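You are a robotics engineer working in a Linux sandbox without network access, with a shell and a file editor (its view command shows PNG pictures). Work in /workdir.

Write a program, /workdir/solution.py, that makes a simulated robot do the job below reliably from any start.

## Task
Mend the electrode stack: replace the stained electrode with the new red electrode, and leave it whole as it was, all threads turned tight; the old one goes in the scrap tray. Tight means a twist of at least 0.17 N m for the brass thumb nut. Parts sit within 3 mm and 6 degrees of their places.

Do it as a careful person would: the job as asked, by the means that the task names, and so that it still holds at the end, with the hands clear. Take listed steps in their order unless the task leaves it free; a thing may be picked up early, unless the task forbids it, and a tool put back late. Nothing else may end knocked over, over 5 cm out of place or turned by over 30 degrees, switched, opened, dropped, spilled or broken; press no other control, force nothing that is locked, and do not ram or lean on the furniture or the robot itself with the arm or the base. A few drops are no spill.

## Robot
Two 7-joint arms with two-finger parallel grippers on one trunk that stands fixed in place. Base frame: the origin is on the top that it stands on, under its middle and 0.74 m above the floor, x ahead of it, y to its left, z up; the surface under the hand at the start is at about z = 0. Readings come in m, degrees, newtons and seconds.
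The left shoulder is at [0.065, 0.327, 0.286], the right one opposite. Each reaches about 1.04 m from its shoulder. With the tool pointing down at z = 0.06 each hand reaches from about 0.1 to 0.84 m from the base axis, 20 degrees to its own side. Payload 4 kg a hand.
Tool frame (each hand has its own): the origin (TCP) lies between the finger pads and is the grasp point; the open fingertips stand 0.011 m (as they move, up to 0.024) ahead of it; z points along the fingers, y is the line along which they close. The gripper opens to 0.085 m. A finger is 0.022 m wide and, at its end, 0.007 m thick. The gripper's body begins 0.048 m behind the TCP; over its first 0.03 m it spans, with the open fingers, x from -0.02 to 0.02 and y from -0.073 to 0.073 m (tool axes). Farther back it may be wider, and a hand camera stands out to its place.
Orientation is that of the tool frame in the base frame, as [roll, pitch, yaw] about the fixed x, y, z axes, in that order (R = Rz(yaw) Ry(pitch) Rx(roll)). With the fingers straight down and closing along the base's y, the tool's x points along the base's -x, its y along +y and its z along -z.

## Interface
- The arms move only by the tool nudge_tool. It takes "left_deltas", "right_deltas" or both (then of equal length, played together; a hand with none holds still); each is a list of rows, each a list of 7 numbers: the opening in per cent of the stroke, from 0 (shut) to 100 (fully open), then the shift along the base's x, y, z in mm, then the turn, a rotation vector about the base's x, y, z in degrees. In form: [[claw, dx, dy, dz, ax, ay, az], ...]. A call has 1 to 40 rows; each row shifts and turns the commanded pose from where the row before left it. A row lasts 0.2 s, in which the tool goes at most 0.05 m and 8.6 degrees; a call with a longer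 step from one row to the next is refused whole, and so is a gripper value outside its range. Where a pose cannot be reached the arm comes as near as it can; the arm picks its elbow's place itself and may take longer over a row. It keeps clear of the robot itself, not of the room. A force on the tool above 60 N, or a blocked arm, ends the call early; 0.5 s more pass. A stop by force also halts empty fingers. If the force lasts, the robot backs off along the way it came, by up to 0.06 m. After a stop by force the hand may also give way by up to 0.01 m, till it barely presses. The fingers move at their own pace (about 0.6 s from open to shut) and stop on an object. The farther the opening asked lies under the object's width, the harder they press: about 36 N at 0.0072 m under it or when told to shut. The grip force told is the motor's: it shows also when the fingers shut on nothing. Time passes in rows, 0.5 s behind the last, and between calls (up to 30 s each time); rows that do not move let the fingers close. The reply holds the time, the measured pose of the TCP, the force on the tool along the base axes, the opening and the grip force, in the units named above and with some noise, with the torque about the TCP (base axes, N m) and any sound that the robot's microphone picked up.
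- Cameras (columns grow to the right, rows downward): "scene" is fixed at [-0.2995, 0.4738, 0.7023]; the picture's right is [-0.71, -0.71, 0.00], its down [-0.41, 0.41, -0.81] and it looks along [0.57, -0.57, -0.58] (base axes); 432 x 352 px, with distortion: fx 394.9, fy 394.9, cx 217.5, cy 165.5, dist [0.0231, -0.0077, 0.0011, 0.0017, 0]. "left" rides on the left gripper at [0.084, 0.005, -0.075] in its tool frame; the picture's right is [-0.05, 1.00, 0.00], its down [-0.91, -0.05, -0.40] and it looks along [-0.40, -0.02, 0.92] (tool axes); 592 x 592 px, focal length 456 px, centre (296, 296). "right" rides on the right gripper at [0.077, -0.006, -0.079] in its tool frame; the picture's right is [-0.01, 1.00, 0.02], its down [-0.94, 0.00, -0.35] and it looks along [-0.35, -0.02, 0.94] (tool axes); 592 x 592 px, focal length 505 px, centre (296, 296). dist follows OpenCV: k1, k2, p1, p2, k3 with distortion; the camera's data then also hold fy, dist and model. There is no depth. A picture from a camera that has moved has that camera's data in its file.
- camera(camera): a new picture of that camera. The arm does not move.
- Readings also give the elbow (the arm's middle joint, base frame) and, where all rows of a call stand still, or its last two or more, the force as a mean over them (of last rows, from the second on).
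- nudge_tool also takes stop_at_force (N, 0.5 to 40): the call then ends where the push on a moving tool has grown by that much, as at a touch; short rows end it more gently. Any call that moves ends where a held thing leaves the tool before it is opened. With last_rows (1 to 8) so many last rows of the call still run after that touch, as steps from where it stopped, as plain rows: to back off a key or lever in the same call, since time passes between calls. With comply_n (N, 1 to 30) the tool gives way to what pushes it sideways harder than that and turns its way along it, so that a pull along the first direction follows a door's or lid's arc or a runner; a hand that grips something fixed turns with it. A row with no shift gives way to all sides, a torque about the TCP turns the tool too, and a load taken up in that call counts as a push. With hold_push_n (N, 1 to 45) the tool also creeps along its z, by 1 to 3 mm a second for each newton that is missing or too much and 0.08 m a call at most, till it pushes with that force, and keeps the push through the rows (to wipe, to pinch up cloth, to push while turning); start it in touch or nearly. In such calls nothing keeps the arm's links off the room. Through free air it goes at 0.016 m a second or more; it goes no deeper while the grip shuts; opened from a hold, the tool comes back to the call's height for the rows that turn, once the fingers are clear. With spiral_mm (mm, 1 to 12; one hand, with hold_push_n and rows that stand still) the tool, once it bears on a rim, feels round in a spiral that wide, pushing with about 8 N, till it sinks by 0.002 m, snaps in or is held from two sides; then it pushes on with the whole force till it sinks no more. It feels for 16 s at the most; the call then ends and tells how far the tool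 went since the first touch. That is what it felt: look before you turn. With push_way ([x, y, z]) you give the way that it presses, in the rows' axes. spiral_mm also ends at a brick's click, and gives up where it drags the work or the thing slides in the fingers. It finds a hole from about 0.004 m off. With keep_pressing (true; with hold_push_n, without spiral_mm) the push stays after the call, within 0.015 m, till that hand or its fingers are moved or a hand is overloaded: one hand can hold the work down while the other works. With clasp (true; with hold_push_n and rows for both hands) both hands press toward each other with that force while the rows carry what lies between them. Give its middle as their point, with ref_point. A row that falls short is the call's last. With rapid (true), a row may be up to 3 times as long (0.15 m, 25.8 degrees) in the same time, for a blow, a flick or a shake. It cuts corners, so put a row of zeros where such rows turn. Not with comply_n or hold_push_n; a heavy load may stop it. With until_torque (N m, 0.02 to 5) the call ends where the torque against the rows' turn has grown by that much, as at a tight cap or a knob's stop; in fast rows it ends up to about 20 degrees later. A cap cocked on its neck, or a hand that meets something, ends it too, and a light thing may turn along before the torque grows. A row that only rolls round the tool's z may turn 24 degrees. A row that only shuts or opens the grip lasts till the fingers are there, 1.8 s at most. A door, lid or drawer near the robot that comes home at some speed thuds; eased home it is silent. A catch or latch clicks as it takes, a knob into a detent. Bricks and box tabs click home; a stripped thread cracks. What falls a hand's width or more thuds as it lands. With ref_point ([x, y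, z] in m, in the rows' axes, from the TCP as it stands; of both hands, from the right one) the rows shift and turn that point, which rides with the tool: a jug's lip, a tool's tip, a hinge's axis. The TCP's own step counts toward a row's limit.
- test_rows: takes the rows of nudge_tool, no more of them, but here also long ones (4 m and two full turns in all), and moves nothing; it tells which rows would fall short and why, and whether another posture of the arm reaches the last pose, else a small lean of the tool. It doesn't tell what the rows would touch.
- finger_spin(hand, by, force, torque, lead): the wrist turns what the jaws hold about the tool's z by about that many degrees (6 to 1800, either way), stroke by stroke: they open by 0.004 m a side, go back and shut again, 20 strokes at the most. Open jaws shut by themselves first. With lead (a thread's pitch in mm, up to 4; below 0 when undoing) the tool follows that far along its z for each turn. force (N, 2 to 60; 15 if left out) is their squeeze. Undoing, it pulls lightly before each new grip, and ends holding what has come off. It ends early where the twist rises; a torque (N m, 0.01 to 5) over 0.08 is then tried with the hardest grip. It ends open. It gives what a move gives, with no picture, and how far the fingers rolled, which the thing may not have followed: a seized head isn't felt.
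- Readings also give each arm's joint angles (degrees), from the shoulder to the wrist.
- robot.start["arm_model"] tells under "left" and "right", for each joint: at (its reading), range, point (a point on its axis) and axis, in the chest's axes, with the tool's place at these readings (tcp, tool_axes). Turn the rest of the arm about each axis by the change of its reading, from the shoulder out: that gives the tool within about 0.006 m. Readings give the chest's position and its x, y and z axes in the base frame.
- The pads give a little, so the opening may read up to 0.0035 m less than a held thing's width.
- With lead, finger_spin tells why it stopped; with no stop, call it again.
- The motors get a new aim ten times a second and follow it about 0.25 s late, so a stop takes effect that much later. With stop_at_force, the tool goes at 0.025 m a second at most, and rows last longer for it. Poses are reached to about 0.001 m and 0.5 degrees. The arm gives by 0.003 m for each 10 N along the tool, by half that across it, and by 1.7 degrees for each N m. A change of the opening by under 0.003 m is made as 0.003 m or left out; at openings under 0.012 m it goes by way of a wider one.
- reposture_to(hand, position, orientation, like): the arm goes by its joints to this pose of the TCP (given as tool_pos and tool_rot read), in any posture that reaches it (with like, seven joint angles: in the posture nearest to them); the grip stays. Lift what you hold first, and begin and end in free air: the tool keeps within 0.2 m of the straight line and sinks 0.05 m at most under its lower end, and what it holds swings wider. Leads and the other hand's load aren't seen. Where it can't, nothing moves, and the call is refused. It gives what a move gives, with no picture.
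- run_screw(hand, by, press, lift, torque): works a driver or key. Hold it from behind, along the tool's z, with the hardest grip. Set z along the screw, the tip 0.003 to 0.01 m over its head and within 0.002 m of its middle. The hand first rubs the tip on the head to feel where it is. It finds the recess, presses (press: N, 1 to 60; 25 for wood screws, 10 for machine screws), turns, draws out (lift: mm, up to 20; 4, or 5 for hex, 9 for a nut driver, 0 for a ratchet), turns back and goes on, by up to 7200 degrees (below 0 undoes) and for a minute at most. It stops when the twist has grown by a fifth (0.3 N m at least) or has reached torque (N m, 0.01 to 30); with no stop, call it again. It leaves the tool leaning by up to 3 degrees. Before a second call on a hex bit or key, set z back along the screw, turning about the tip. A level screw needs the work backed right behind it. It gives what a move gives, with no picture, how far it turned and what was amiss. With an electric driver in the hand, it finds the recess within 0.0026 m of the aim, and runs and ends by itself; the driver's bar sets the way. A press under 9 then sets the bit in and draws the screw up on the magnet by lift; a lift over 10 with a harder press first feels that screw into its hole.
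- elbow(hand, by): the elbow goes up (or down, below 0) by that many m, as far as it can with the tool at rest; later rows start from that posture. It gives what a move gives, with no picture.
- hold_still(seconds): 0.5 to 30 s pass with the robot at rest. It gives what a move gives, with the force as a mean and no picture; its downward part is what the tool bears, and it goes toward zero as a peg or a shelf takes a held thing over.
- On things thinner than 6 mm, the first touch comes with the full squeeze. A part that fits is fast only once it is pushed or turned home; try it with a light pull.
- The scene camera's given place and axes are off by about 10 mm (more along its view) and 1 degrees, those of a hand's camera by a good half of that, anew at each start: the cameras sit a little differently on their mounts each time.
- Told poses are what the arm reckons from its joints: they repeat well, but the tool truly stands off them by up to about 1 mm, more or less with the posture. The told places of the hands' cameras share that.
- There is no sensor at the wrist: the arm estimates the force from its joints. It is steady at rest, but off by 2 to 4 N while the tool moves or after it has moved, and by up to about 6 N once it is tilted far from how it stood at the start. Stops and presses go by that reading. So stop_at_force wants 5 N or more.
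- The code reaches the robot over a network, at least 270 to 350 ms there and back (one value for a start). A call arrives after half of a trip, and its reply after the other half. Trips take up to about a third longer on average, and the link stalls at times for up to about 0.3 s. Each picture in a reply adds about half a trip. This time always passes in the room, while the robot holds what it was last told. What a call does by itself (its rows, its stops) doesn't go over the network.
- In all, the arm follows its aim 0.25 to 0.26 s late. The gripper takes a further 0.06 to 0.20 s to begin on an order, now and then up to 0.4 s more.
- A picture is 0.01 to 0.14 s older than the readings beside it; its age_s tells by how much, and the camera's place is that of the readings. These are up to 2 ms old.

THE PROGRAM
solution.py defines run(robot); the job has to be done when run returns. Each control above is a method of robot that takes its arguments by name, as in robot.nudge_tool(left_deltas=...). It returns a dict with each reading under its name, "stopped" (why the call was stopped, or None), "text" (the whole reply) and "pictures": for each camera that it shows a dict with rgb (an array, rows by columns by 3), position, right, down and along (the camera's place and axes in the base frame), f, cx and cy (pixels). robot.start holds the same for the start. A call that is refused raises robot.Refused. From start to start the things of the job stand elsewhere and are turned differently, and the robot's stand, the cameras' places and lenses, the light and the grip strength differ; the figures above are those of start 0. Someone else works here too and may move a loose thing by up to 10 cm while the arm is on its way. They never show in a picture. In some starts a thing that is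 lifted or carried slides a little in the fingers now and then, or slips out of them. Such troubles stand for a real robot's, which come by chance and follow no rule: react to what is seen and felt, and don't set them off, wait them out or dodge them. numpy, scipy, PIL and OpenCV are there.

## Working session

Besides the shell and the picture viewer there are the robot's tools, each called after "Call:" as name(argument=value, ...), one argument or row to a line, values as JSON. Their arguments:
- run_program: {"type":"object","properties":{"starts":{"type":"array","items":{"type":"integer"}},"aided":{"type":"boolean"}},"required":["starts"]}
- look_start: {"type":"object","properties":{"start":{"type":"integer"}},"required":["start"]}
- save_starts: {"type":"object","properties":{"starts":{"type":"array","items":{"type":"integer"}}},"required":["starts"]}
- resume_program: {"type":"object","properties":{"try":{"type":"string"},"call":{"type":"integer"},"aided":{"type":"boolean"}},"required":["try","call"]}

Start 0 reads:
time: 0.0
left_tool_pos: [0.3814, 0.257, 0.3725]
left_tool_rot: [180.0, -0.1, -179.9]
left_force: [0.0, -0.2, 0.1]
left_torque: [0.03, 0.0, 0.0]
left_gripper_width: 0.0851
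left_grip_force: 0.0
left_joint angles: [118.1, -22.1, 79.8, 93.8, 21.7, 90.3, 141.0]
left_elbow: [0.1412, 0.4601, 0.6781]
right_tool_pos: [0.4511, -0.0922, 0.3183]
right_tool_rot: [180.0, 0.0, 180.0]
right_force: [0.0, 0.1, 0.0]
right_torque: [-0.02, 0.0, -0.01]
right_gripper_width: 0.0851
right_grip_force: 0.0
right_joint angles: [16.6, 22.2, -22.1, 78.3, 8.3, 81.0, 141.4]
right_elbow: [0.2119, -0.291, 0.6759]
chest position: [0.0, -0.0001, 0.2859]
chest axes: [[1.0, 0.0, 0.0], [0.0, 1.0, 0.0], [0.0, 0.0, 1.0]]
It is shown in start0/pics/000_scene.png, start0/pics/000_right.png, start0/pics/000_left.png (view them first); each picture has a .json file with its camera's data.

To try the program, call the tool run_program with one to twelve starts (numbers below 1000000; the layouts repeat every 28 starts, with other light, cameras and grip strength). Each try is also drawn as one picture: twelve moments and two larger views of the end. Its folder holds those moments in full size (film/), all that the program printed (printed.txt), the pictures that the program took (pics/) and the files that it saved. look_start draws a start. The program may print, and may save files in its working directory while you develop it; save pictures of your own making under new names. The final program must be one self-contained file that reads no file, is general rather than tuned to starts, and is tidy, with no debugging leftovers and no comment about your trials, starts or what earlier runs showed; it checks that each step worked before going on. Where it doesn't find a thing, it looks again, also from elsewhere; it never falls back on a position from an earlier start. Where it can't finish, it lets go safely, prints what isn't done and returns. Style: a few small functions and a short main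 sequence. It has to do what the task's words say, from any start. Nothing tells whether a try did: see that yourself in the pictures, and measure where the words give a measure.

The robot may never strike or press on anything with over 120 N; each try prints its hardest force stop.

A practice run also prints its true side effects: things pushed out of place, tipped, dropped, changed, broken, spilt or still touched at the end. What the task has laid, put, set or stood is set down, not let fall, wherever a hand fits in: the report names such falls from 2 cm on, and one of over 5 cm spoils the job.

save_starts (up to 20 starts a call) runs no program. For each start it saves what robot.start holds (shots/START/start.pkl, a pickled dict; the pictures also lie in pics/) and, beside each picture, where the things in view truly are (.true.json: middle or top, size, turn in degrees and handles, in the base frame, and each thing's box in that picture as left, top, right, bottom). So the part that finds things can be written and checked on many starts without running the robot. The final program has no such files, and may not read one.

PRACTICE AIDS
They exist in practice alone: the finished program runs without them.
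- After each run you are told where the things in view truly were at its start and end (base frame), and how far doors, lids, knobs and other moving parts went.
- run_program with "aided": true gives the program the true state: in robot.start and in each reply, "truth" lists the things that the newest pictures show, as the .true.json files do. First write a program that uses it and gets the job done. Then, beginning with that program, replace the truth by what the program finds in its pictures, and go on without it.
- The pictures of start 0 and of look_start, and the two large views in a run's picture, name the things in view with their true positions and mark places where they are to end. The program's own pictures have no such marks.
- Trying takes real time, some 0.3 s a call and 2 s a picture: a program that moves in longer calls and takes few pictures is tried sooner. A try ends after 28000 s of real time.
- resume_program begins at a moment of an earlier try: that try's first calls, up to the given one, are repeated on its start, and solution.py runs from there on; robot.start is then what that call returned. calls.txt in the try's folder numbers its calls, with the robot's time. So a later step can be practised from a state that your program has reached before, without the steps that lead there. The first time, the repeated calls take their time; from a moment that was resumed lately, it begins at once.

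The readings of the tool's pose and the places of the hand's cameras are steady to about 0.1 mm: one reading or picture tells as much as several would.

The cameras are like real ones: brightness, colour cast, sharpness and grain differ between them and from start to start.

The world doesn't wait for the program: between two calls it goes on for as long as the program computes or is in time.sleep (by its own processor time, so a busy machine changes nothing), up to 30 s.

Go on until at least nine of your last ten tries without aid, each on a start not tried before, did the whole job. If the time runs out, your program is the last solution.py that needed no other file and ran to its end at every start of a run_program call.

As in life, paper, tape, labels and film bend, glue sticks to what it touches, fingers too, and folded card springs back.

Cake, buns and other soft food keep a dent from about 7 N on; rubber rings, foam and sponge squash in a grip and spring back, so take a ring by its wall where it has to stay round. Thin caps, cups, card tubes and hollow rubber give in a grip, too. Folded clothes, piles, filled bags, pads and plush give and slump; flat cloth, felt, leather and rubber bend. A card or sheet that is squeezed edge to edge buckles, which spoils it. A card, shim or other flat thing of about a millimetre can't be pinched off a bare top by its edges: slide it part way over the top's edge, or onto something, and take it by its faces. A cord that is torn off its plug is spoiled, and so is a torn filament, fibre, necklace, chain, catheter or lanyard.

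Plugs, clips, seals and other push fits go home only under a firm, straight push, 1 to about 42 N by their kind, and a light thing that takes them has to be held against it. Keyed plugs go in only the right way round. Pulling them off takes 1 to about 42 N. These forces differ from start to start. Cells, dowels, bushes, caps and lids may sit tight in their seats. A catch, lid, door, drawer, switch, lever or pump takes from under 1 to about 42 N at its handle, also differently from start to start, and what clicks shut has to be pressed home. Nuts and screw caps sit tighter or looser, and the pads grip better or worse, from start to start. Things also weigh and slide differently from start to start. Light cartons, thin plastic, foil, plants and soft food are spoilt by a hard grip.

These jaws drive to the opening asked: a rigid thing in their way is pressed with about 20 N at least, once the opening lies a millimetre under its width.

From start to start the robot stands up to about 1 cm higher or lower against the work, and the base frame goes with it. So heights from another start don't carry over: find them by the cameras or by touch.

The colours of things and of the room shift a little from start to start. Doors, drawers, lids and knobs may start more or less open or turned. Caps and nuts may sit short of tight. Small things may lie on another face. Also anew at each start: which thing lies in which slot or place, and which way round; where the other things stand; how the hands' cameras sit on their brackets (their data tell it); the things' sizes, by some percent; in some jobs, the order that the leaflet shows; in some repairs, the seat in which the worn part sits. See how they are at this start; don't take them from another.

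```bash
cd /workdir; ls -laR . | head -50; cat start0/pics/*.json; nproc; free -g
```

```text
.:
total 16
drwxr-xr-x  4 agent agent 4096 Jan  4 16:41 .
drwxr-xr-x 22 root  root  4096 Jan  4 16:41 ..
drwxr-xr-x  2 agent agent 4096 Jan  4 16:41 pics
drwxr-xr-x  3 agent agent 4096 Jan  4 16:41 start0

./pics:
total 8
drwxr-xr-x 2 agent agent 4096 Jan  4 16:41 .
drwxr-xr-x 4 agent agent 4096 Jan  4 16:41 ..

./start0:
total 12
drwxr-xr-x 3 agent agent 4096 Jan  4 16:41 .
drwxr-xr-x 4 agent agent 4096 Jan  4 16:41 ..
drwxr-xr-x 2 agent agent 4096 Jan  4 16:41 pics

./start0/pics:
total 1252
drwxr-xr-x 2 agent agent   4096 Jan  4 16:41 .
drwxr-xr-x 3 agent agent   4096 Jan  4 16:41 ..
-rw-r--r-- 1 agent agent    195 Jan  1  1970 000_left.json
-rw-r--r-- 1 agent agent 460493 Jan  1  1970 000_left.png
-rw-r--r-- 1 agent agent    200 Jan  1  1970 000_right.json
-rw-r--r-- 1 agent agent 545220 Jan  1  1970 000_right.png
-rw-r--r-- 1 agent agent    278 Jan  1  1970 000_scene.json
-rw-r--r-- 1 agent agent 249674 Jan  1  1970 000_scene.png
{"position": [0.2975, 0.261, 0.4456], "right": [0.0463, 0.9989, 0.0045], "down": [0.9153, -0.0443, 0.4002], "along": [0.4, -0.0145, -0.9164], "f": 456.2, "cx": 296.0, "cy": 296.0, "age_s": 0.029}{"position": [0.3741, -0.098, 0.3988], "right": [0.0104, 0.9997, -0.0209], "down": [0.9354, -0.0024, 0.3535], "along": [0.3533, -0.0232, -0.9352], "f": 505.0, "cx": 296.0, "cy": 296.0, "age_s": 0.028}{"position": [-0.2995, 0.4738, 0.7023], "right": [-0.7057, -0.7085, 0.0], "down": [-0.4142, 0.4125, -0.8113], "along": [0.5749, -0.5725, -0.5846], "f": 394.9, "cx": 217.5, "cy": 165.5, "fy": 394.9, "dist": [0.0231, -0.0077, 0.0011, 0.0017, 0], "model": "radial", "age_s": 0.038}2
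               total        used        free      shared  buff/cache   available
Mem:               3           0           3           0           0           3
Swap:              0           0           0
```

View /workdir/start0/pics/000_scene.png

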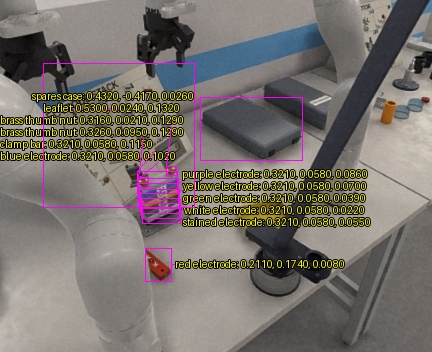

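View /workdir/start0/pics/000_right.png

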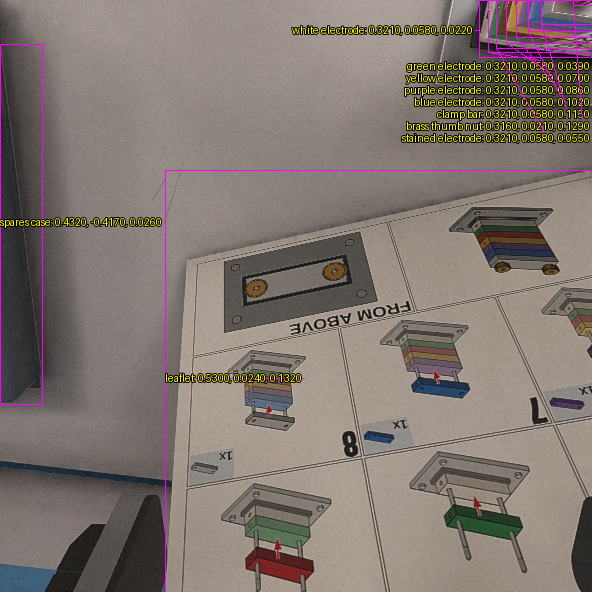

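View /workdir/start0/pics/000_left.png

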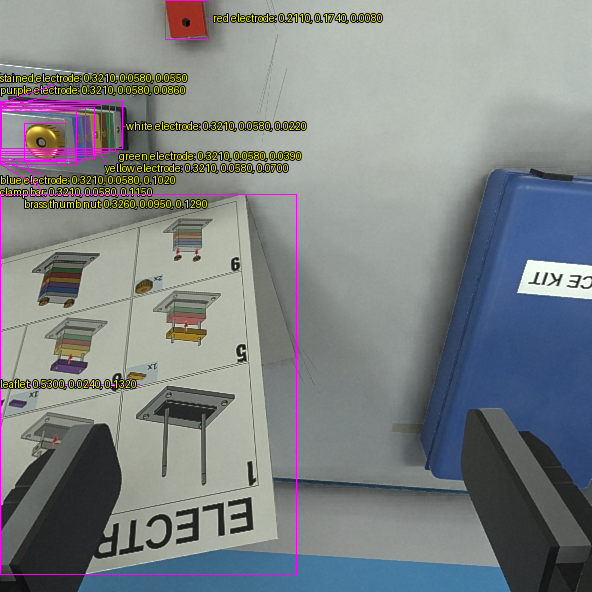

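Call:
save_starts(
  starts=[0,1,2,3,4,5,6,7,8,9,10,11,12,13,14,15,16,17,18,19],
)

```text
shots/0: start.pkl, pics/000_scene.true.json, pics/000_right.true.json, pics/000_left.true.json
shots/1: start.pkl, pics/000_scene.true.json, pics/000_right.true.json, pics/000_left.true.json
shots/2: start.pkl, pics/000_scene.true.json, pics/000_right.true.json, pics/000_left.true.json
shots/3: start.pkl, pics/000_scene.true.json, pics/000_right.true.json, pics/000_left.true.json
shots/4: start.pkl, pics/000_scene.true.json, pics/000_right.true.json, pics/000_left.true.json
shots/5: start.pkl, pics/000_scene.true.json, pics/000_right.true.json, pics/000_left.true.json
shots/6: start.pkl, pics/000_scene.true.json, pics/000_right.true.json, pics/000_left.true.json
shots/7: start.pkl, pics/000_scene.true.json, pics/000_right.true.json, pics/000_left.true.json
shots/8: start.pkl, pics/000_scene.true.json, pics/000_right.true.json, pics/000_left.true.json
shots/9: start.pkl, pics/000_scene.true.json, pics/000_right.true.json, pics/000_left.true.json
shots/10: start.pkl, pics/000_scene.true.json, pics/000_right.true.json, pics/000_left.true.json
shots/11: start.pkl, pics/000_scene.true.json, pics/000_right.true.json, pics/000_left.true.json
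shots/12: start.pkl, pics/000_scene.true.json, pics/000_right.true.json, pics/000_left.true.json
shots/13: start.pkl, pics/000_scene.true.json, pics/000_right.true.json, pics/000_left.true.json
shots/14: start.pkl, pics/000_scene.true.json, pics/000_right.true.json, pics/000_left.true.json
shots/15: start.pkl, pics/000_scene.true.json, pics/000_right.true.json, pics/000_left.true.json
shots/16: start.pkl, pics/000_scene.true.json, pics/000_right.true.json, pics/000_left.true.json
shots/17: start.pkl, pics/000_scene.true.json, pics/000_right.true.json, pics/000_left.true.json
shots/18: start.pkl, pics/000_scene.true.json, pics/000_right.true.json, pics/000_left.true.json
shots/19: start.pkl, pics/000_scene.true.json, pics/000_right.true.json, pics/000_left.true.json
```

Call:
save_starts(
  starts=[20,21,22,23,24,25,26,27],
)

```text
shots/20: start.pkl, pics/000_scene.true.json, pics/000_right.true.json, pics/000_left.true.json
shots/21: start.pkl, pics/000_scene.true.json, pics/000_right.true.json, pics/000_left.true.json
shots/22: start.pkl, pics/000_scene.true.json, pics/000_right.true.json, pics/000_left.true.json
shots/23: start.pkl, pics/000_scene.true.json, pics/000_right.true.json, pics/000_left.true.json
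shots/24: start.pkl, pics/000_scene.true.json, pics/000_right.true.json, pics/000_left.true.json
shots/25: start.pkl, pics/000_scene.true.json, pics/000_right.true.json, pics/000_left.true.json
shots/26: start.pkl, pics/000_scene.true.json, pics/000_right.true.json, pics/000_left.true.json
shots/27: start.pkl, pics/000_scene.true.json, pics/000_right.true.json, pics/000_left.true.json
```

```bash
cd /workdir; ls -R shots/0; cat shots/0/pics/000_scene.true.json; echo; python3 -c "
import pickle
d=pickle.load(open('shots/0/start.pkl','rb'))
for k,v in d.items():
    if k!='pictures': print(k,':',v)
for k,v in d['pictures'].items(): print(k,{a:b for a,b in v.items() if a!='rgb'})
"; python3 -c "import cv2,scipy,numpy,sys;print(cv2.__version__,scipy.__version__,numpy.__version__,sys.version)"; pip list 2>/dev/null
```

```text
shots/0:
pics
start.pkl

shots/0/pics:
000_left.json
000_left.png
000_left.true.json
000_right.json
000_right.png
000_right.true.json
000_scene.json
000_scene.png
000_scene.true.json
{"time_s": 0.0, "things": [{"name": "white electrode", "centre": [0.321, 0.058, 0.022], "size": [0.094, 0.029, 0.018], "yaw": -98.0, "tilt": 0, "foot_top_z": [0.014, 0.031], "box": [142, 203, 180, 223]}, {"name": "green electrode", "centre": [0.321, 0.058, 0.039], "size": [0.094, 0.029, 0.016], "yaw": -98.0, "tilt": 0, "foot_top_z": [0.031, 0.047], "box": [141, 198, 179, 218]}, {"name": "red electrode", "centre": [0.211, 0.174, 0.008], "size": [0.094, 0.029, 0.016], "yaw": -178.0, "tilt": 0, "foot_top_z": [0.0, 0.016], "box": [145, 248, 171, 281]}, {"name": "yellow electrode", "centre": [0.321, 0.058, 0.07], "size": [0.094, 0.029, 0.016], "yaw": -98.0, "tilt": 0, "foot_top_z": [0.062, 0.078], "box": [139, 189, 179, 208]}, {"name": "purple electrode", "centre": [0.321, 0.058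, 0.086], "size": [0.094, 0.029, 0.016], "yaw": -98.0, "tilt": 0, "foot_top_z": [0.078, 0.094], "box": [138, 183, 178, 203]}, {"name": "blue electrode", "centre": [0.321, 0.058, 0.102], "size": [0.094, 0.029, 0.016], "yaw": -98.0, "tilt": 0, "foot_top_z": [0.094, 0.109], "box": [138, 178, 178, 198]}, {"name": "clamp bar", "centre": [0.321, 0.058, 0.115], "size": [0.094, 0.029, 0.012], "yaw": -98.0, "tilt": 0, "foot_top_z": [0.109, 0.121], "box": [137, 171, 177, 193]}, {"name": "brass thumb nut", "centre": [0.326, 0.095, 0.129], "size": [0.023, 0.023, 0.015], "yaw": -98.0, "tilt": 0, "foot_top_z": [0.121, 0.136], "box": [138, 177, 148, 187]}, {"name": "brass thumb nut", "centre": [0.316, 0.021, 0.129], "size": [0.023, 0.023, 0.015], "yaw": -98.0, "tilt": 0, "foot_top_z": [0.121, 0.136], "box": [166, 166, 176, 175]}, {"name": "stained electrode", "centre": [0.321, 0.058, 0.055], "size": [0.094, 0.029, 0.016], "yaw": -98.0, "tilt": 0, "foot_top_z": [0.047, 0.063], "box": [140, 193, 179, 213]}, {"name": "leaflet", "centre": [0.53, 0.024, 0.132], "size": [0.42, 0.193, 0.265], "yaw": -78.0, "tilt": 0, "foot_top_z": [0.0, 0.265], "box": [43, 63, 194, 207]}, {"name": "spares case", "centre": [0.432, -0.417, 0.026], "size": [0.184, 0.298, 0.052], "yaw": 85.0, "tilt": 180, "foot_top_z": [0.0, 0.052], "box": [200, 97, 302, 160]}]}
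stopped : None
text : time: 0.0
left_tool_pos: [0.3814, 0.257, 0.3725]
left_tool_rot: [180.0, -0.1, -179.9]
left_force: [0.0, -0.2, 0.1]
left_torque: [0.03, 0.0, 0.0]
left_gripper_width: 0.0851
left_grip_force: 0.0
left_joint angles: [118.1, -22.1, 79.8, 93.8, 21.7, 90.3, 141.0]
left_elbow: [0.1412, 0.4601, 0.6781]
right_tool_pos: [0.4511, -0.0922, 0.3183]
right_tool_rot: [180.0, 0.0, 180.0]
right_force: [0.0, 0.1, 0.0]
right_torque: [-0.02, 0.0, -0.01]
right_gripper_width: 0.0851
right_grip_force: 0.0
right_joint angles: [16.6, 22.2, -22.1, 78.3, 8.3, 81.0, 141.4]
right_elbow: [0.2119, -0.291, 0.6759]
chest position: [0.0, -0.0001, 0.2859]
chest axes: [[1.0, 0.0, 0.0], [0.0, 1.0, 0.0], [0.0, 0.0, 1.0]]
time : 0.0
left_tool_pos : [0.3814, 0.257, 0.3725]
left_tool_rot : [180.0, -0.1, -179.9]
left_force : [0.0, -0.2, 0.1]
left_torque : [0.03, 0.0, 0.0]
left_gripper_width : 0.0851
left_grip_force : 0.0
left_joint angles : [118.1, -22.1, 79.8, 93.8, 21.7, 90.3, 141.0]
left_elbow : [0.1412, 0.4601, 0.6781]
right_tool_pos : [0.4511, -0.0922, 0.3183]
right_tool_rot : [180.0, 0.0, 180.0]
right_force : [0.0, 0.1, 0.0]
right_torque : [-0.02, 0.0, -0.01]
right_gripper_width : 0.0851
right_grip_force : 0.0
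right_joint angles : [16.6, 22.2, -22.1, 78.3, 8.3, 81.0, 141.4]
right_elbow : [0.2119, -0.291, 0.6759]
chest position : [0.0, -0.0001, 0.2859]
chest axes : [[1.0, 0.0, 0.0], [0.0, 1.0, 0.0], [0.0, 0.0, 1.0]]
arm_model : {'left': {'at': [118.08, -22.1, 79.83, 93.8, 21.66, 90.29, 141.02], 'range': [[-175.0, 175.0], [-126.0, 126.0], [-175.0, 175.0], [2.0, 145.0], [-175.0, 175.0], [-117.0, 117.0], [-175.0, 175.0]], 'point': [[0.06, 0.33, -0.1283], [0.0647, 0.3275, 0.0], [0.1076, 0.3943, 0.195], [0.1411, 0.4595, 0.3922], [0.2996, 0.324, 0.3956], [0.3819, 0.2573, 0.3961], [0.3816, 0.257, 0.2287]], 'axis': [[0.0, 0.0, -1.0], [0.8823, -0.4707, 0.0], [0.1771, 0.3319, 0.9265], [0.585, 0.7215, -0.3703], [0.778, -0.6283, 0.0049], [0.6283, 0.778, -0.0013], [-0.001, -0.0008, -1.0]], 'slides': [False, False, False, False, False, False, False], 'tcp': [0.3815, 0.2569, 0.0866], 'tool_axes': [[-1.0, -0.001, 0.001], [-0.001, 1.0, -0.0008], [-0.001, -0.0008, -1.0]]}, 'right': {'at': [16.61, 22.25, -22.13, 78.3, 8.34, 81.05, 141.43], 'range': [[-175.0, 175.0], [-126.0, 126.0], [-175.0, 175.0], [2.0, 145.0], [-175.0, 175.0], [-117.0, 117.0], [-175.0, 175.0]], 'point': [[0.06, -0.33, -0.1283], [0.0615, -0.3352, 0.0], [0.1397, -0.3185, 0.1948], [0.2122, -0.2907, 0.3904], [0.3694, -0.1574, 0.3588], [0.4511, -0.0921, 0.3423], [0.4511, -0.092, 0.1749]], 'axis': [[0.0, 0.0, 1.0], [-0.2859, 0.9582, 0.0], [-0.3628, -0.1083, -0.9256], [-0.5989, 0.788, 0.1426], [-0.7726, -0.6155, 0.1557], [-0.6231, 0.7821, -0.0007], [-0.0003, 0.0006, 1.0]], 'slides': [False, False, False, False, False, False, False], 'tcp': [0.4511, -0.0921, 0.0328], 'tool_axes': [[-1.0, 0.0004, -0.0003], [0.0004, 1.0, -0.0006], [0.0003, -0.0006, -1.0]]}}
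scene {'position': array([-0.2995,  0.4738,  0.7023]), 'right': array([-0.7057, -0.7085,  0.    ]), 'down': array([-0.4142,  0.4125, -0.8113]), 'along': array([ 0.5749, -0.5725, -0.5846]), 'f': 394.9, 'cx': 217.5, 'cy': 165.5, 'fy': 394.9, 'dist': array([ 0.0231, -0.0077,  0.0011,  0.0017,  0.    ]), 'model': 'radial', 'age_s': 0.038}
right {'position': array([ 0.3741, -0.098 ,  0.3988]), 'right': array([ 0.0104,  0.9997, -0.0209]), 'down': array([ 0.9354, -0.0024,  0.3535]), 'along': array([ 0.3533, -0.0232, -0.9352]), 'f': 505.0, 'cx': 296.0, 'cy': 296.0, 'age_s': 0.028}
left {'position': array([0.2975, 0.261 , 0.4456]), 'right': array([0.0463, 0.9989, 0.0045]), 'down': array([ 0.9153, -0.0443,  0.4002]), 'along': array([ 0.4   , -0.0145, -0.9164]), 'f': 456.2, 'cx': 296.0, 'cy': 296.0, 'age_s': 0.029}
4.12.0 1.16.1 2.3.5 3.13.15 (main, Aug  5 2026, 12:25:43) [GCC 15.3.0]
```

```bash
cd /workdir; mkdir -p tools out; cat > tools/truth.py <<'E'
import json,pickle,glob
def truth(s):
    T={}
    for c in ('scene','right','left'):
        for t in json.load(open(f'/workdir/shots/{s}/pics/000_{c}.true.json'))['things']:
            k=(t['name'],tuple(t.get('centre',t.get('top',()))))
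            T.setdefault(k,dict(t,cams=[]))['cams'].append(c[0])
    return list(T.values())
def start(s): return pickle.load(open(f'/workdir/shots/{s}/start.pkl','rb'))
E
python3 -c "
import sys; sys.path.insert(0,'tools')
from truth import *
for s in range(28):
    d=start(s)
    print('---',s,d['left_tool_pos'],d['right_tool_pos'],d['pictures']['scene']['position'],d['pictures']['scene']['rgb'].shape,d['pictures']['left']['rgb'].shape,d['pictures']['left']['f'],d['pictures']['right']['f'])
    T=truth(s)
    st=[t for t in T if t['name'].endswith('electrode') and not t['name'].startswith('red') or t['name']=='clamp bar']
    st.sort(key=lambda t:t['centre'][2])
    if st: print('  stack',st[-1]['centre'],st[0]['size'],st[0]['foot_top_z'],st[-1]['yaw'],[t['name'][:3] for t in st],st[-1]['cams'])
    for t in T:
        if t in st or 'nut' in t['name']: continue
        print('  ',t['name'],t.get('centre'),t['size'],t['yaw'],''.join(t['cams']))
"
```

```text
--- 0 [0.3814, 0.257, 0.3725] [0.4511, -0.0922, 0.3183] [-0.2995  0.4738  0.7023] (352, 432, 3) (592, 592, 3) 456.2 505.0
  stack [0.321, 0.058, 0.115] [0.094, 0.029, 0.018] [0.014, 0.031] -98.0 ['whi', 'gre', 'sta', 'yel', 'pur', 'blu', 'cla'] ['s', 'r', 'l']
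   red electrode [0.211, 0.174, 0.008] [0.094, 0.029, 0.016] -178.0 srl
   leaflet [0.53, 0.024, 0.132] [0.42, 0.193, 0.265] -78.0 srl
   spares case [0.432, -0.417, 0.026] [0.184, 0.298, 0.052] 85.0 srl
--- 1 [0.4526, -0.0803, 0.3361] [0.4478, -0.6048, 0.3094] [-0.5991 -1.1081  0.4466] (352, 432, 3) (592, 592, 3) 475.3 449.9
  stack [0.265, -0.195, 0.104] [0.09, 0.028, 0.017] [0.007, 0.024] -92.0 ['whi', 'gre', 'sta', 'yel', 'pur', 'blu', 'cla'] ['s', 'r', 'l']
   red electrode [0.248, 0.021, 0.002] [0.09, 0.028, 0.015] 15.0 srl
   scrap tray inside None [0.107, 0.088] -120.0 srl
   leaflet [0.507, -0.223, 0.127] [0.42, 0.193, 0.265] -102.0 srl
   spares case [0.485, -0.685, 0.02] [0.182, 0.322, 0.052] -99.0 srl
   scrap tray [0.255, -0.401, 0.006] [0.122, 0.103, 0.023] -120.0 srl
--- 2 [0.404, 0.2191, 0.3502] [0.4076, -0.2123, 0.3616] [-0.0728 -0.7495  0.4519] (352, 432, 3) (592, 592, 3) 538.8 461.4
  stack [0.289, 0.007, 0.111] [0.094, 0.029, 0.018] [0.009, 0.027] -83.0 ['whi', 'gre', 'sta', 'yel', 'pur', 'blu', 'cla'] ['s', 'r', 'l']
   leaflet [0.505, -0.012, 0.128] [0.42, 0.193, 0.265] -87.0 srl
   spares case [0.485, -0.473, 0.078] [0.165, 0.298, 0.053] -90.0 srl
   scrap tray [0.168, -0.125, 0.008] [0.127, 0.107, 0.024] -127.0 srl
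   service case [0.411, 0.524, 0.032] [0.168, 0.305, 0.072] -71.0 srl
--- 3 [0.3665, 0.0863, 0.396] [0.4682, -0.2762, 0.3389] [-0.2867  0.2409  0.7072] (352, 432, 3) (592, 592, 3) 469.0 432.3
  stack [0.32, 0.002, 0.11] [0.092, 0.029, 0.017] [0.01, 0.027] -77.0 ['whi', 'gre', 'sta', 'yel', 'pur', 'blu', 'cla'] ['s', 'r', 'l']
   red electrode [0.185, 0.056, 0.004] [0.092, 0.029, 0.015] 133.0 srl
   scrap tray inside None [0.11, 0.09] -115.0 srl
   spares case [0.596, -0.385, 0.022] [0.168, 0.346, 0.053] -101.0 srl
   scrap tray [0.31, -0.223, 0.008] [0.125, 0.106, 0.024] -115.0 srl
   leaflet [0.575, -0.003, 0.129] [0.42, 0.193, 0.265] -80.0 srl
--- 4 [0.475, 0.264, 0.342] [0.3482, -0.1437, 0.3897] [-0.5113 -0.4195  0.4611] (352, 432, 3) (592, 592, 3) 441.0 477.3
  stack [0.244, 0.034, 0.113] [0.092, 0.029, 0.017] [0.013, 0.03] -88.0 ['whi', 'gre', 'sta', 'yel', 'pur', 'blu', 'cla'] ['s', 'r', 'l']
   red electrode [0.257, 0.157, 0.007] [0.092, 0.029, 0.015] 180.0 srl
   scrap tray inside None [0.109, 0.09] -70.0 srl
   leaflet [0.483, -0.055, 0.132] [0.42, 0.193, 0.265] -103.0 srl
   service case [0.427, 0.495, 0.036] [0.18, 0.338, 0.072] -96.0 srl
--- 5 [0.4598, 0.0124, 0.36] [0.4471, -0.3095, 0.3419] [-0.0928  1.0425  0.4361] (352, 432, 3) (592, 592, 3) 535.3 440.7
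  stack [0.297, -0.09, 0.115] [0.095, 0.03, 0.018] [0.012, 0.03] -82.0 ['whi', 'gre', 'sta', 'yel', 'pur', 'blu', 'cla'] ['s', 'r', 'l']
   red electrode [0.338, 0.171, 0.006] [0.095, 0.03, 0.016] -96.0 srl
   leaflet [0.554, -0.16, 0.131] [0.42, 0.193, 0.265] -90.0 srl
   scrap tray [0.221, -0.263, 0.011] [0.129, 0.109, 0.025] -107.0 srl
   spares case [0.559, -0.552, 0.022] [0.173, 0.314, 0.047] -85.0 srl
--- 6 [0.3276, 0.1848, 0.3927] [0.4174, -0.1931, 0.3654] [-0.4099 -0.406   0.3801] (352, 432, 3) (592, 592, 3) 501.7 470.3
  stack [0.328, 0.027, 0.124] [0.103, 0.032, 0.019] [0.013, 0.032] -101.0 ['whi', 'gre', 'sta', 'yel', 'pur', 'blu', 'cla'] ['s', 'r', 'l']
   red electrode [0.276, 0.13, 0.006] [0.103, 0.032, 0.017] -148.0 srl
   scrap tray inside None [0.122, 0.101] -108.0 srl
   leaflet [0.612, -0.002, 0.13] [0.42, 0.193, 0.265] -102.0 srl
   scrap tray [0.264, -0.13, 0.011] [0.139, 0.118, 0.027] -108.0 srl
   spares case [0.375, -0.462, 0.025] [0.167, 0.301, 0.054] -129.0 srl
--- 7 [0.3648, 0.0915, 0.39] [0.3687, -0.2744, 0.3322] [-0.2366  0.298   0.6429] (352, 432, 3) (592, 592, 3) 451.8 508.7
  stack [0.323, -0.045, 0.118] [0.099, 0.031, 0.019] [0.012, 0.03] -85.0 ['whi', 'gre', 'sta', 'yel', 'pur', 'blu', 'cla'] ['s', 'r', 'l']
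   red electrode [0.301, 0.09, 0.005] [0.099, 0.031, 0.016] -37.0 srl
   scrap tray inside None [0.117, 0.097] -114.0 srl
   scrap tray [0.267, -0.241, 0.01] [0.134, 0.113, 0.026] -114.0 srl
   leaflet [0.532, 0.035, 0.13] [0.42, 0.193, 0.265] -69.0 srl
   spares case [0.533, -0.468, 0.022] [0.178, 0.343, 0.049] -47.0 srl
--- 8 [0.4172, 0.1932, 0.3402] [0.3653, -0.0884, 0.3434] [-0.356   0.2482  0.7372] (352, 432, 3) (592, 592, 3) 486.4 465.2
  stack [0.27, 0.033, 0.125] [0.104, 0.032, 0.019] [0.013, 0.033] -75.0 ['whi', 'gre', 'sta', 'yel', 'pur', 'blu', 'cla'] ['s', 'r', 'l']
   red electrode [0.227, 0.187, 0.007] [0.104, 0.032, 0.017] 92.0 srl
   leaflet [0.504, 0.055, 0.131] [0.42, 0.193, 0.265] -57.0 srl
   scrap tray [0.211, -0.21, 0.012] [0.14, 0.119, 0.027] -72.0 srl
--- 9 [0.4339, 0.1506, 0.3204] [0.4255, -0.1738, 0.3383] [-0.1474 -0.4937  0.7619] (352, 432, 3) (592, 592, 3) 506.3 460.9
  stack [0.251, -0.005, 0.118] [0.099, 0.031, 0.019] [0.01, 0.029] -95.0 ['whi', 'gre', 'sta', 'yel', 'pur', 'blu', 'cla'] ['s', 'r', 'l']
   red electrode [0.202, 0.173, 0.004] [0.099, 0.031, 0.017] 179.0 srl
   scrap tray inside None [0.118, 0.097] -78.0 srl
   leaflet [0.477, 0.038, 0.129] [0.42, 0.193, 0.265] -96.0 srl
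   service case [0.466, 0.456, 0.034] [0.162, 0.298, 0.076] -95.0 srl
   spares case [0.407, -0.456, 0.022] [0.18, 0.344, 0.053] -111.0 srl
--- 10 [0.4638, 0.2841, 0.3431] [0.437, -0.1427, 0.3225] [-0.2558 -0.3944  0.63  ] (352, 432, 3) (592, 592, 3) 514.2 485.9
  stack [0.323, 0.042, 0.11] [0.097, 0.03, 0.018] [0.006, 0.024] -100.0 ['whi', 'gre', 'sta', 'yel', 'pur', 'blu', 'cla'] ['s', 'r', 'l']
   red electrode [0.223, 0.129, 0.0] [0.097, 0.03, 0.016] -112.0 srl
   scrap tray inside None [0.115, 0.095] -100.0 srl
   leaflet [0.574, 0.06, 0.124] [0.42, 0.193, 0.265] -89.0 srl
   service case [0.619, 0.492, 0.029] [0.173, 0.327, 0.075] -89.0 srl
   spares case [0.38, -0.422, 0.018] [0.174, 0.296, 0.053] -59.0 srl
   scrap tray [0.159, -0.09, 0.004] [0.131, 0.111, 0.025] -100.0 srl
--- 11 [0.4161, 0.1945, 0.3571] [0.361, -0.1043, 0.3861] [-0.302  -0.4041  0.7435] (352, 432, 3) (592, 592, 3) 478.1 435.9
  stack [0.248, 0.034, 0.116] [0.101, 0.031, 0.019] [0.007, 0.026] -94.0 ['whi', 'gre', 'sta', 'yel', 'pur', 'blu', 'cla'] ['s', 'r', 'l']
   red electrode [0.249, 0.172, 0.0] [0.101, 0.031, 0.017] -152.0 srl
   scrap tray inside None [0.119, 0.099] -135.0 srl
   leaflet [0.497, 0.077, 0.125] [0.42, 0.193, 0.265] -96.0 srl
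   scrap tray [0.139, -0.147, 0.005] [0.136, 0.115, 0.026] -135.0 srl
--- 12 [0.431, 0.1615, 0.3264] [0.4209, -0.1865, 0.3343] [-0.2294  0.4792  0.6543] (352, 432, 3) (592, 592, 3) 533.3 463.8
  stack [0.328, 0.025, 0.112] [0.094, 0.029, 0.018] [0.01, 0.028] -98.0 ['whi', 'gre', 'sta', 'yel', 'pur', 'blu', 'cla'] ['s', 'r', 'l']
   red electrode [0.211, 0.166, 0.004] [0.094, 0.029, 0.016] -58.0 srl
   scrap tray inside None [0.112, 0.092] -108.0 srl
   leaflet [0.573, 0.007, 0.129] [0.42, 0.193, 0.265] -82.0 srl
   scrap tray [0.308, -0.134, 0.009] [0.127, 0.108, 0.024] -108.0 srl
   spares case [0.449, -0.416, 0.023] [0.165, 0.319, 0.053] -114.0 srl
   service case [0.588, 0.446, 0.03] [0.165, 0.323, 0.067] -113.0 srl
--- 13 [0.3283, 0.1834, 0.399] [0.3436, -0.1528, 0.3913] [-0.5087  0.7389  0.8816] (352, 432, 3) (592, 592, 3) 540.2 479.4
  stack [0.296, 0.03, 0.114] [0.094, 0.029, 0.018] [0.013, 0.03] -78.0 ['whi', 'gre', 'sta', 'yel', 'pur', 'blu', 'cla'] ['s', 'r', 'l']
   red electrode [0.177, 0.194, 0.007] [0.094, 0.029, 0.016] 176.0 srl
   scrap tray inside None [0.112, 0.092] -57.0 srl
   leaflet [0.436, 0.192, 0.132] [0.42, 0.193, 0.265] -79.0 srl
   scrap tray [0.2, -0.186, 0.011] [0.127, 0.108, 0.024] -57.0 srl
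--- 14 [0.4278, 0.1688, 0.3683] [0.338, -0.1657, 0.3968] [-0.5052  0.2687  0.423 ] (352, 432, 3) (592, 592, 3) 486.6 445.7
  stack [0.171, 0.033, 0.111] [0.093, 0.029, 0.017] [0.01, 0.028] -56.0 ['whi', 'gre', 'sta', 'yel', 'pur', 'blu', 'cla'] ['s', 'r', 'l']
   red electrode [0.108, -0.012, 0.004] [0.093, 0.029, 0.016] 123.0 srl
   scrap tray inside None [0.111, 0.091] -60.0 srl
   leaflet [0.353, 0.148, 0.129] [0.42, 0.193, 0.265] -43.0 srl
   scrap tray [0.181, -0.157, 0.009] [0.126, 0.107, 0.024] -60.0 srl
   spares case [0.567, -0.219, 0.024] [0.174, 0.328, 0.054] -44.0 srl
--- 15 [0.4554, 0.0646, 0.3954] [0.2999, -0.2274, 0.4176] [-0.5045  0.4409  0.4712] (352, 432, 3) (592, 592, 3) 527.2 492.4
  stack [0.234, -0.054, 0.118] [0.101, 0.032, 0.019] [0.009, 0.028] -95.0 ['whi', 'gre', 'sta', 'yel', 'pur', 'blu', 'cla'] ['s', 'r', 'l']
   red electrode [0.053, 0.123, 0.002] [0.101, 0.032, 0.017] 136.0 srl
   scrap tray inside None [0.12, 0.099] -81.0 srl
   leaflet [0.439, -0.094, 0.127] [0.42, 0.193, 0.265] -81.0 srl
--- 16 [0.4007, 0.2241, 0.353] [0.4433, -0.1218, 0.3264] [-0.4679 -0.6581  0.8066] (352, 432, 3) (592, 592, 3) 430.1 456.3
  stack [0.318, 0.014, 0.118] [0.1, 0.031, 0.019] [0.009, 0.028] -104.0 ['whi', 'gre', 'sta', 'yel', 'pur', 'blu', 'cla'] ['s', 'r', 'l']
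   red electrode [0.101, 0.107, 0.003] [0.1, 0.031, 0.017] -141.0 srl
   scrap tray inside None [0.119, 0.098] -86.0 srl
   leaflet [0.521, 0.083, 0.127] [0.42, 0.193, 0.265] -101.0 srl
   service case [0.6, 0.438, 0.03] [0.173, 0.321, 0.071] -104.0 srl
   scrap tray [0.149, -0.047, 0.008] [0.135, 0.115, 0.026] -86.0 srl
--- 17 [0.435, 0.1476, 0.3169] [0.3591, -0.1121, 0.4099] [-0.1804  1.3908  0.6872] (352, 432, 3) (592, 592, 3) 470.3 540.9
  stack [0.252, 0.009, 0.107] [0.094, 0.029, 0.018] [0.005, 0.023] -95.0 ['whi', 'gre', 'sta', 'yel', 'pur', 'blu', 'cla'] ['s', 'r', 'l']
   red electrode [0.279, 0.146, -0.001] [0.094, 0.029, 0.016] 101.0 srl
   leaflet [0.483, -0.056, 0.124] [0.42, 0.193, 0.265] -97.0 srl
   service case [0.472, 0.435, 0.025] [0.163, 0.305, 0.068] -84.0 srl
--- 18 [0.3957, 0.2344, 0.3218] [0.3522, -0.1323, 0.4078] [-0.2058  0.5226  0.7374] (352, 432, 3) (592, 592, 3) 443.7 501.3
  stack [0.3, 0.052, 0.112] [0.095, 0.03, 0.018] [0.009, 0.027] -97.0 ['whi', 'gre', 'sta', 'yel', 'pur', 'blu', 'cla'] ['s', 'r', 'l']
   red electrode [0.188, 0.063, 0.003] [0.095, 0.03, 0.016] -105.0 srl
   scrap tray inside None [0.113, 0.093] -174.0 srl
   leaflet [0.546, -0.039, 0.128] [0.42, 0.193, 0.265] -83.0 srl
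   service case [0.53, 0.465, 0.031] [0.171, 0.328, 0.072] -95.0 srl
   scrap tray [0.22, -0.094, 0.007] [0.129, 0.109, 0.025] -174.0 srl
--- 19 [0.3693, 0.0722, 0.3855] [0.4511, -0.3022, 0.3196] [-0.5454 -0.5299  0.9699] (352, 432, 3) (592, 592, 3) 433.7 426.3
  stack [0.294, -0.076, 0.111] [0.092, 0.029, 0.017] [0.011, 0.028] -98.0 ['whi', 'gre', 'sta', 'yel', 'pur', 'blu', 'cla'] ['s', 'r', 'l']
   red electrode [0.182, 0.145, 0.005] [0.092, 0.029, 0.015] -109.0 srl
   scrap tray inside None [0.11, 0.091] -84.0 srl
   leaflet [0.47, -0.042, 0.13] [0.42, 0.193, 0.265] -100.0 srl
   spares case [0.366, -0.55, 0.021] [0.165, 0.303, 0.047] -59.0 srl
--- 20 [0.3124, 0.2099, 0.4166] [0.3572, -0.1175, 0.3799] [-0.2627  0.3711  0.7691] (352, 432, 3) (592, 592, 3) 493.6 442.1
  stack [0.322, 0.066, 0.116] [0.101, 0.032, 0.019] [0.007, 0.026] -85.0 ['whi', 'gre', 'sta', 'yel', 'pur', 'blu', 'cla'] ['s', 'r', 'l']
   red electrode [0.434, 0.068, 0.001] [0.101, 0.032, 0.017] -93.0 srl
   scrap tray inside None [0.12, 0.099] -50.0 srl
   leaflet [0.594, 0.025, 0.125] [0.42, 0.193, 0.265] -80.0 srl
   scrap tray [0.171, -0.115, 0.005] [0.137, 0.116, 0.026] -50.0 srl
--- 21 [0.473, 0.2679, 0.3351] [0.4258, -0.1742, 0.325] [-0.0949 -1.0039  0.5008] (352, 432, 3) (592, 592, 3) 535.6 486.7
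  stack [0.312, 0.034, 0.106] [0.093, 0.029, 0.017] [0.006, 0.024] -97.0 ['whi', 'gre', 'sta', 'yel', 'pur', 'blu', 'cla'] ['s', 'r', 'l']
   red electrode [0.351, 0.197, 0.0] [0.093, 0.029, 0.015] 1.0 srl
   scrap tray inside None [0.11, 0.091] -45.0 srl
   leaflet [0.534, 0.031, 0.125] [0.42, 0.193, 0.265] -91.0 srl
   spares case [0.407, -0.415, 0.019] [0.157, 0.3, 0.053] -126.0 srl
   scrap tray [0.216, -0.121, 0.005] [0.126, 0.106, 0.024] -45.0 srl
   service case [0.513, 0.51, 0.028] [0.16, 0.319, 0.07] -96.0 srl
--- 22 [0.4193, 0.1897, 0.3568] [0.4145, -0.1987, 0.3784] [0.0179 0.8006 0.3323] (352, 432, 3) (592, 592, 3) 479.9 468.0
  stack [0.311, 0.011, 0.102] [0.089, 0.028, 0.017] [0.005, 0.022] -82.0 ['whi', 'gre', 'sta', 'yel', 'pur', 'blu', 'cla'] ['s', 'r', 'l']
   red electrode [0.207, 0.139, -0.001] [0.089, 0.028, 0.015] 1.0 srl
   scrap tray inside None [0.106, 0.088] -89.0 srl
   leaflet [0.548, 0.116, 0.125] [0.42, 0.193, 0.265] -89.0 srl
   spares case [0.526, -0.409, 0.018] [0.157, 0.306, 0.052] -111.0 srl
   service case [0.451, 0.472, 0.028] [0.172, 0.325, 0.072] -94.0 srl
   scrap tray [0.2, -0.169, 0.004] [0.121, 0.102, 0.023] -89.0 srl
--- 23 [0.4589, 0.0342, 0.36] [0.4699, -0.4616, 0.3267] [-0.5268  0.3937  0.8445] (352, 432, 3) (592, 592, 3) 474.4 538.6
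  stack [0.322, -0.093, 0.113] [0.1, 0.031, 0.019] [0.005, 0.024] -75.0 ['whi', 'gre', 'sta', 'yel', 'pur', 'blu', 'cla'] ['s', 'r', 'l']
   red electrode [0.208, 0.125, -0.001] [0.1, 0.031, 0.017] 179.0 srl
   scrap tray inside None [0.118, 0.098] -39.0 srl
   leaflet [0.571, 0.027, 0.124] [0.42, 0.193, 0.265] -70.0 srl
   spares case [0.569, -0.556, 0.015] [0.158, 0.32, 0.048] -82.0 srl
   scrap tray [0.341, -0.321, 0.004] [0.135, 0.114, 0.026] -39.0 srl
--- 24 [0.401, 0.2251, 0.3169] [0.4872, -0.2404, 0.3261] [-0.2303 -0.4819  0.7501] (352, 432, 3) (592, 592, 3) 439.6 442.7
  stack [0.275, 0.021, 0.108] [0.09, 0.028, 0.017] [0.011, 0.028] -78.0 ['whi', 'gre', 'sta', 'yel', 'pur', 'blu', 'cla'] ['s', 'r', 'l']
   red electrode [0.228, 0.117, 0.005] [0.09, 0.028, 0.015] -165.0 srl
   scrap tray inside None [0.106, 0.088] -104.0 srl
   leaflet [0.503, -0.038, 0.131] [0.42, 0.193, 0.265] -89.0 srl
   spares case [0.488, -0.437, 0.024] [0.181, 0.333, 0.051] -78.0 srl
   service case [0.304, 0.548, 0.032] [0.179, 0.3, 0.069] -72.0 srl
   scrap tray [0.195, -0.141, 0.01] [0.121, 0.103, 0.023] -104.0 srl
--- 25 [0.3208, 0.1969, 0.3827] [0.3608, -0.1076, 0.3494] [-0.3677  0.2908  0.6883] (352, 432, 3) (592, 592, 3) 456.8 429.6
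  stack [0.292, 0.041, 0.109] [0.091, 0.028, 0.017] [0.011, 0.028] -79.0 ['whi', 'gre', 'sta', 'yel', 'pur', 'blu', 'cla'] ['s', 'r', 'l']
   red electrode [0.293, 0.179, 0.005] [0.091, 0.028, 0.015] -173.0 srl
   scrap tray inside None [0.108, 0.089] -109.0 srl
   leaflet [0.499, 0.199, 0.13] [0.42, 0.193, 0.265] -66.0 srl
   scrap tray [0.235, -0.174, 0.009] [0.123, 0.104, 0.024] -109.0 srl
--- 26 [0.4589, 0.0246, 0.3844] [0.3636, -0.2821, 0.3683] [-0.1395  0.4527  0.6267] (352, 432, 3) (592, 592, 3) 483.9 427.6
  stack [0.279, -0.089, 0.122] [0.101, 0.032, 0.019] [0.013, 0.032] -92.0 ['whi', 'gre', 'sta', 'yel', 'pur', 'blu', 'cla'] ['s', 'r', 'l']
   red electrode [0.267, 0.123, 0.007] [0.101, 0.032, 0.017] -83.0 srl
   scrap tray inside None [0.12, 0.099] -106.0 srl
   leaflet [0.55, -0.164, 0.131] [0.42, 0.193, 0.265] -97.0 srl
   scrap tray [0.238, -0.287, 0.011] [0.137, 0.116, 0.026] -106.0 srl
--- 27 [0.3376, 0.1655, 0.4016] [0.4145, -0.1997, 0.388] [-0.4895  1.7817  0.8858] (352, 432, 3) (592, 592, 3) 427.8 514.6
  stack [0.313, 0.008, 0.125] [0.102, 0.032, 0.019] [0.014, 0.034] -84.0 ['whi', 'gre', 'sta', 'yel', 'pur', 'blu', 'cla'] ['s', 'r', 'l']
   red electrode [0.297, 0.202, 0.008] [0.102, 0.032, 0.017] 9.0 srl
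   leaflet [0.523, -0.051, 0.132] [0.42, 0.193, 0.265] -97.0 srl
   spares case [0.562, -0.406, 0.025] [0.182, 0.344, 0.051] -90.0 srl
   scrap tray [0.187, -0.184, 0.013] [0.138, 0.117, 0.027] -122.0 srl
```

```bash
cd /workdir; python3 -c "
import sys; sys.path.insert(0,'tools')
from truth import *
import numpy as np, cv2
for g in range(3):
    ims=[]
    for s in range(g*12,g*12+12):
        if s<28:
            im=cv2.resize(start(s)['pictures']['scene']['rgb'],(432,352))[:,:,::-1].copy(); cv2.putText(im,str(s),(5,20),0,0.7,(0,255,255),2)
        else: im=np.zeros((352,432,3),np.uint8)
        ims.append(im)
    cv2.imwrite(f'out/scenes{g}.png',np.vstack([np.hstack(ims[i*4:i*4+4]) for i in range(3)]))
"
```

```text
(no output)
```

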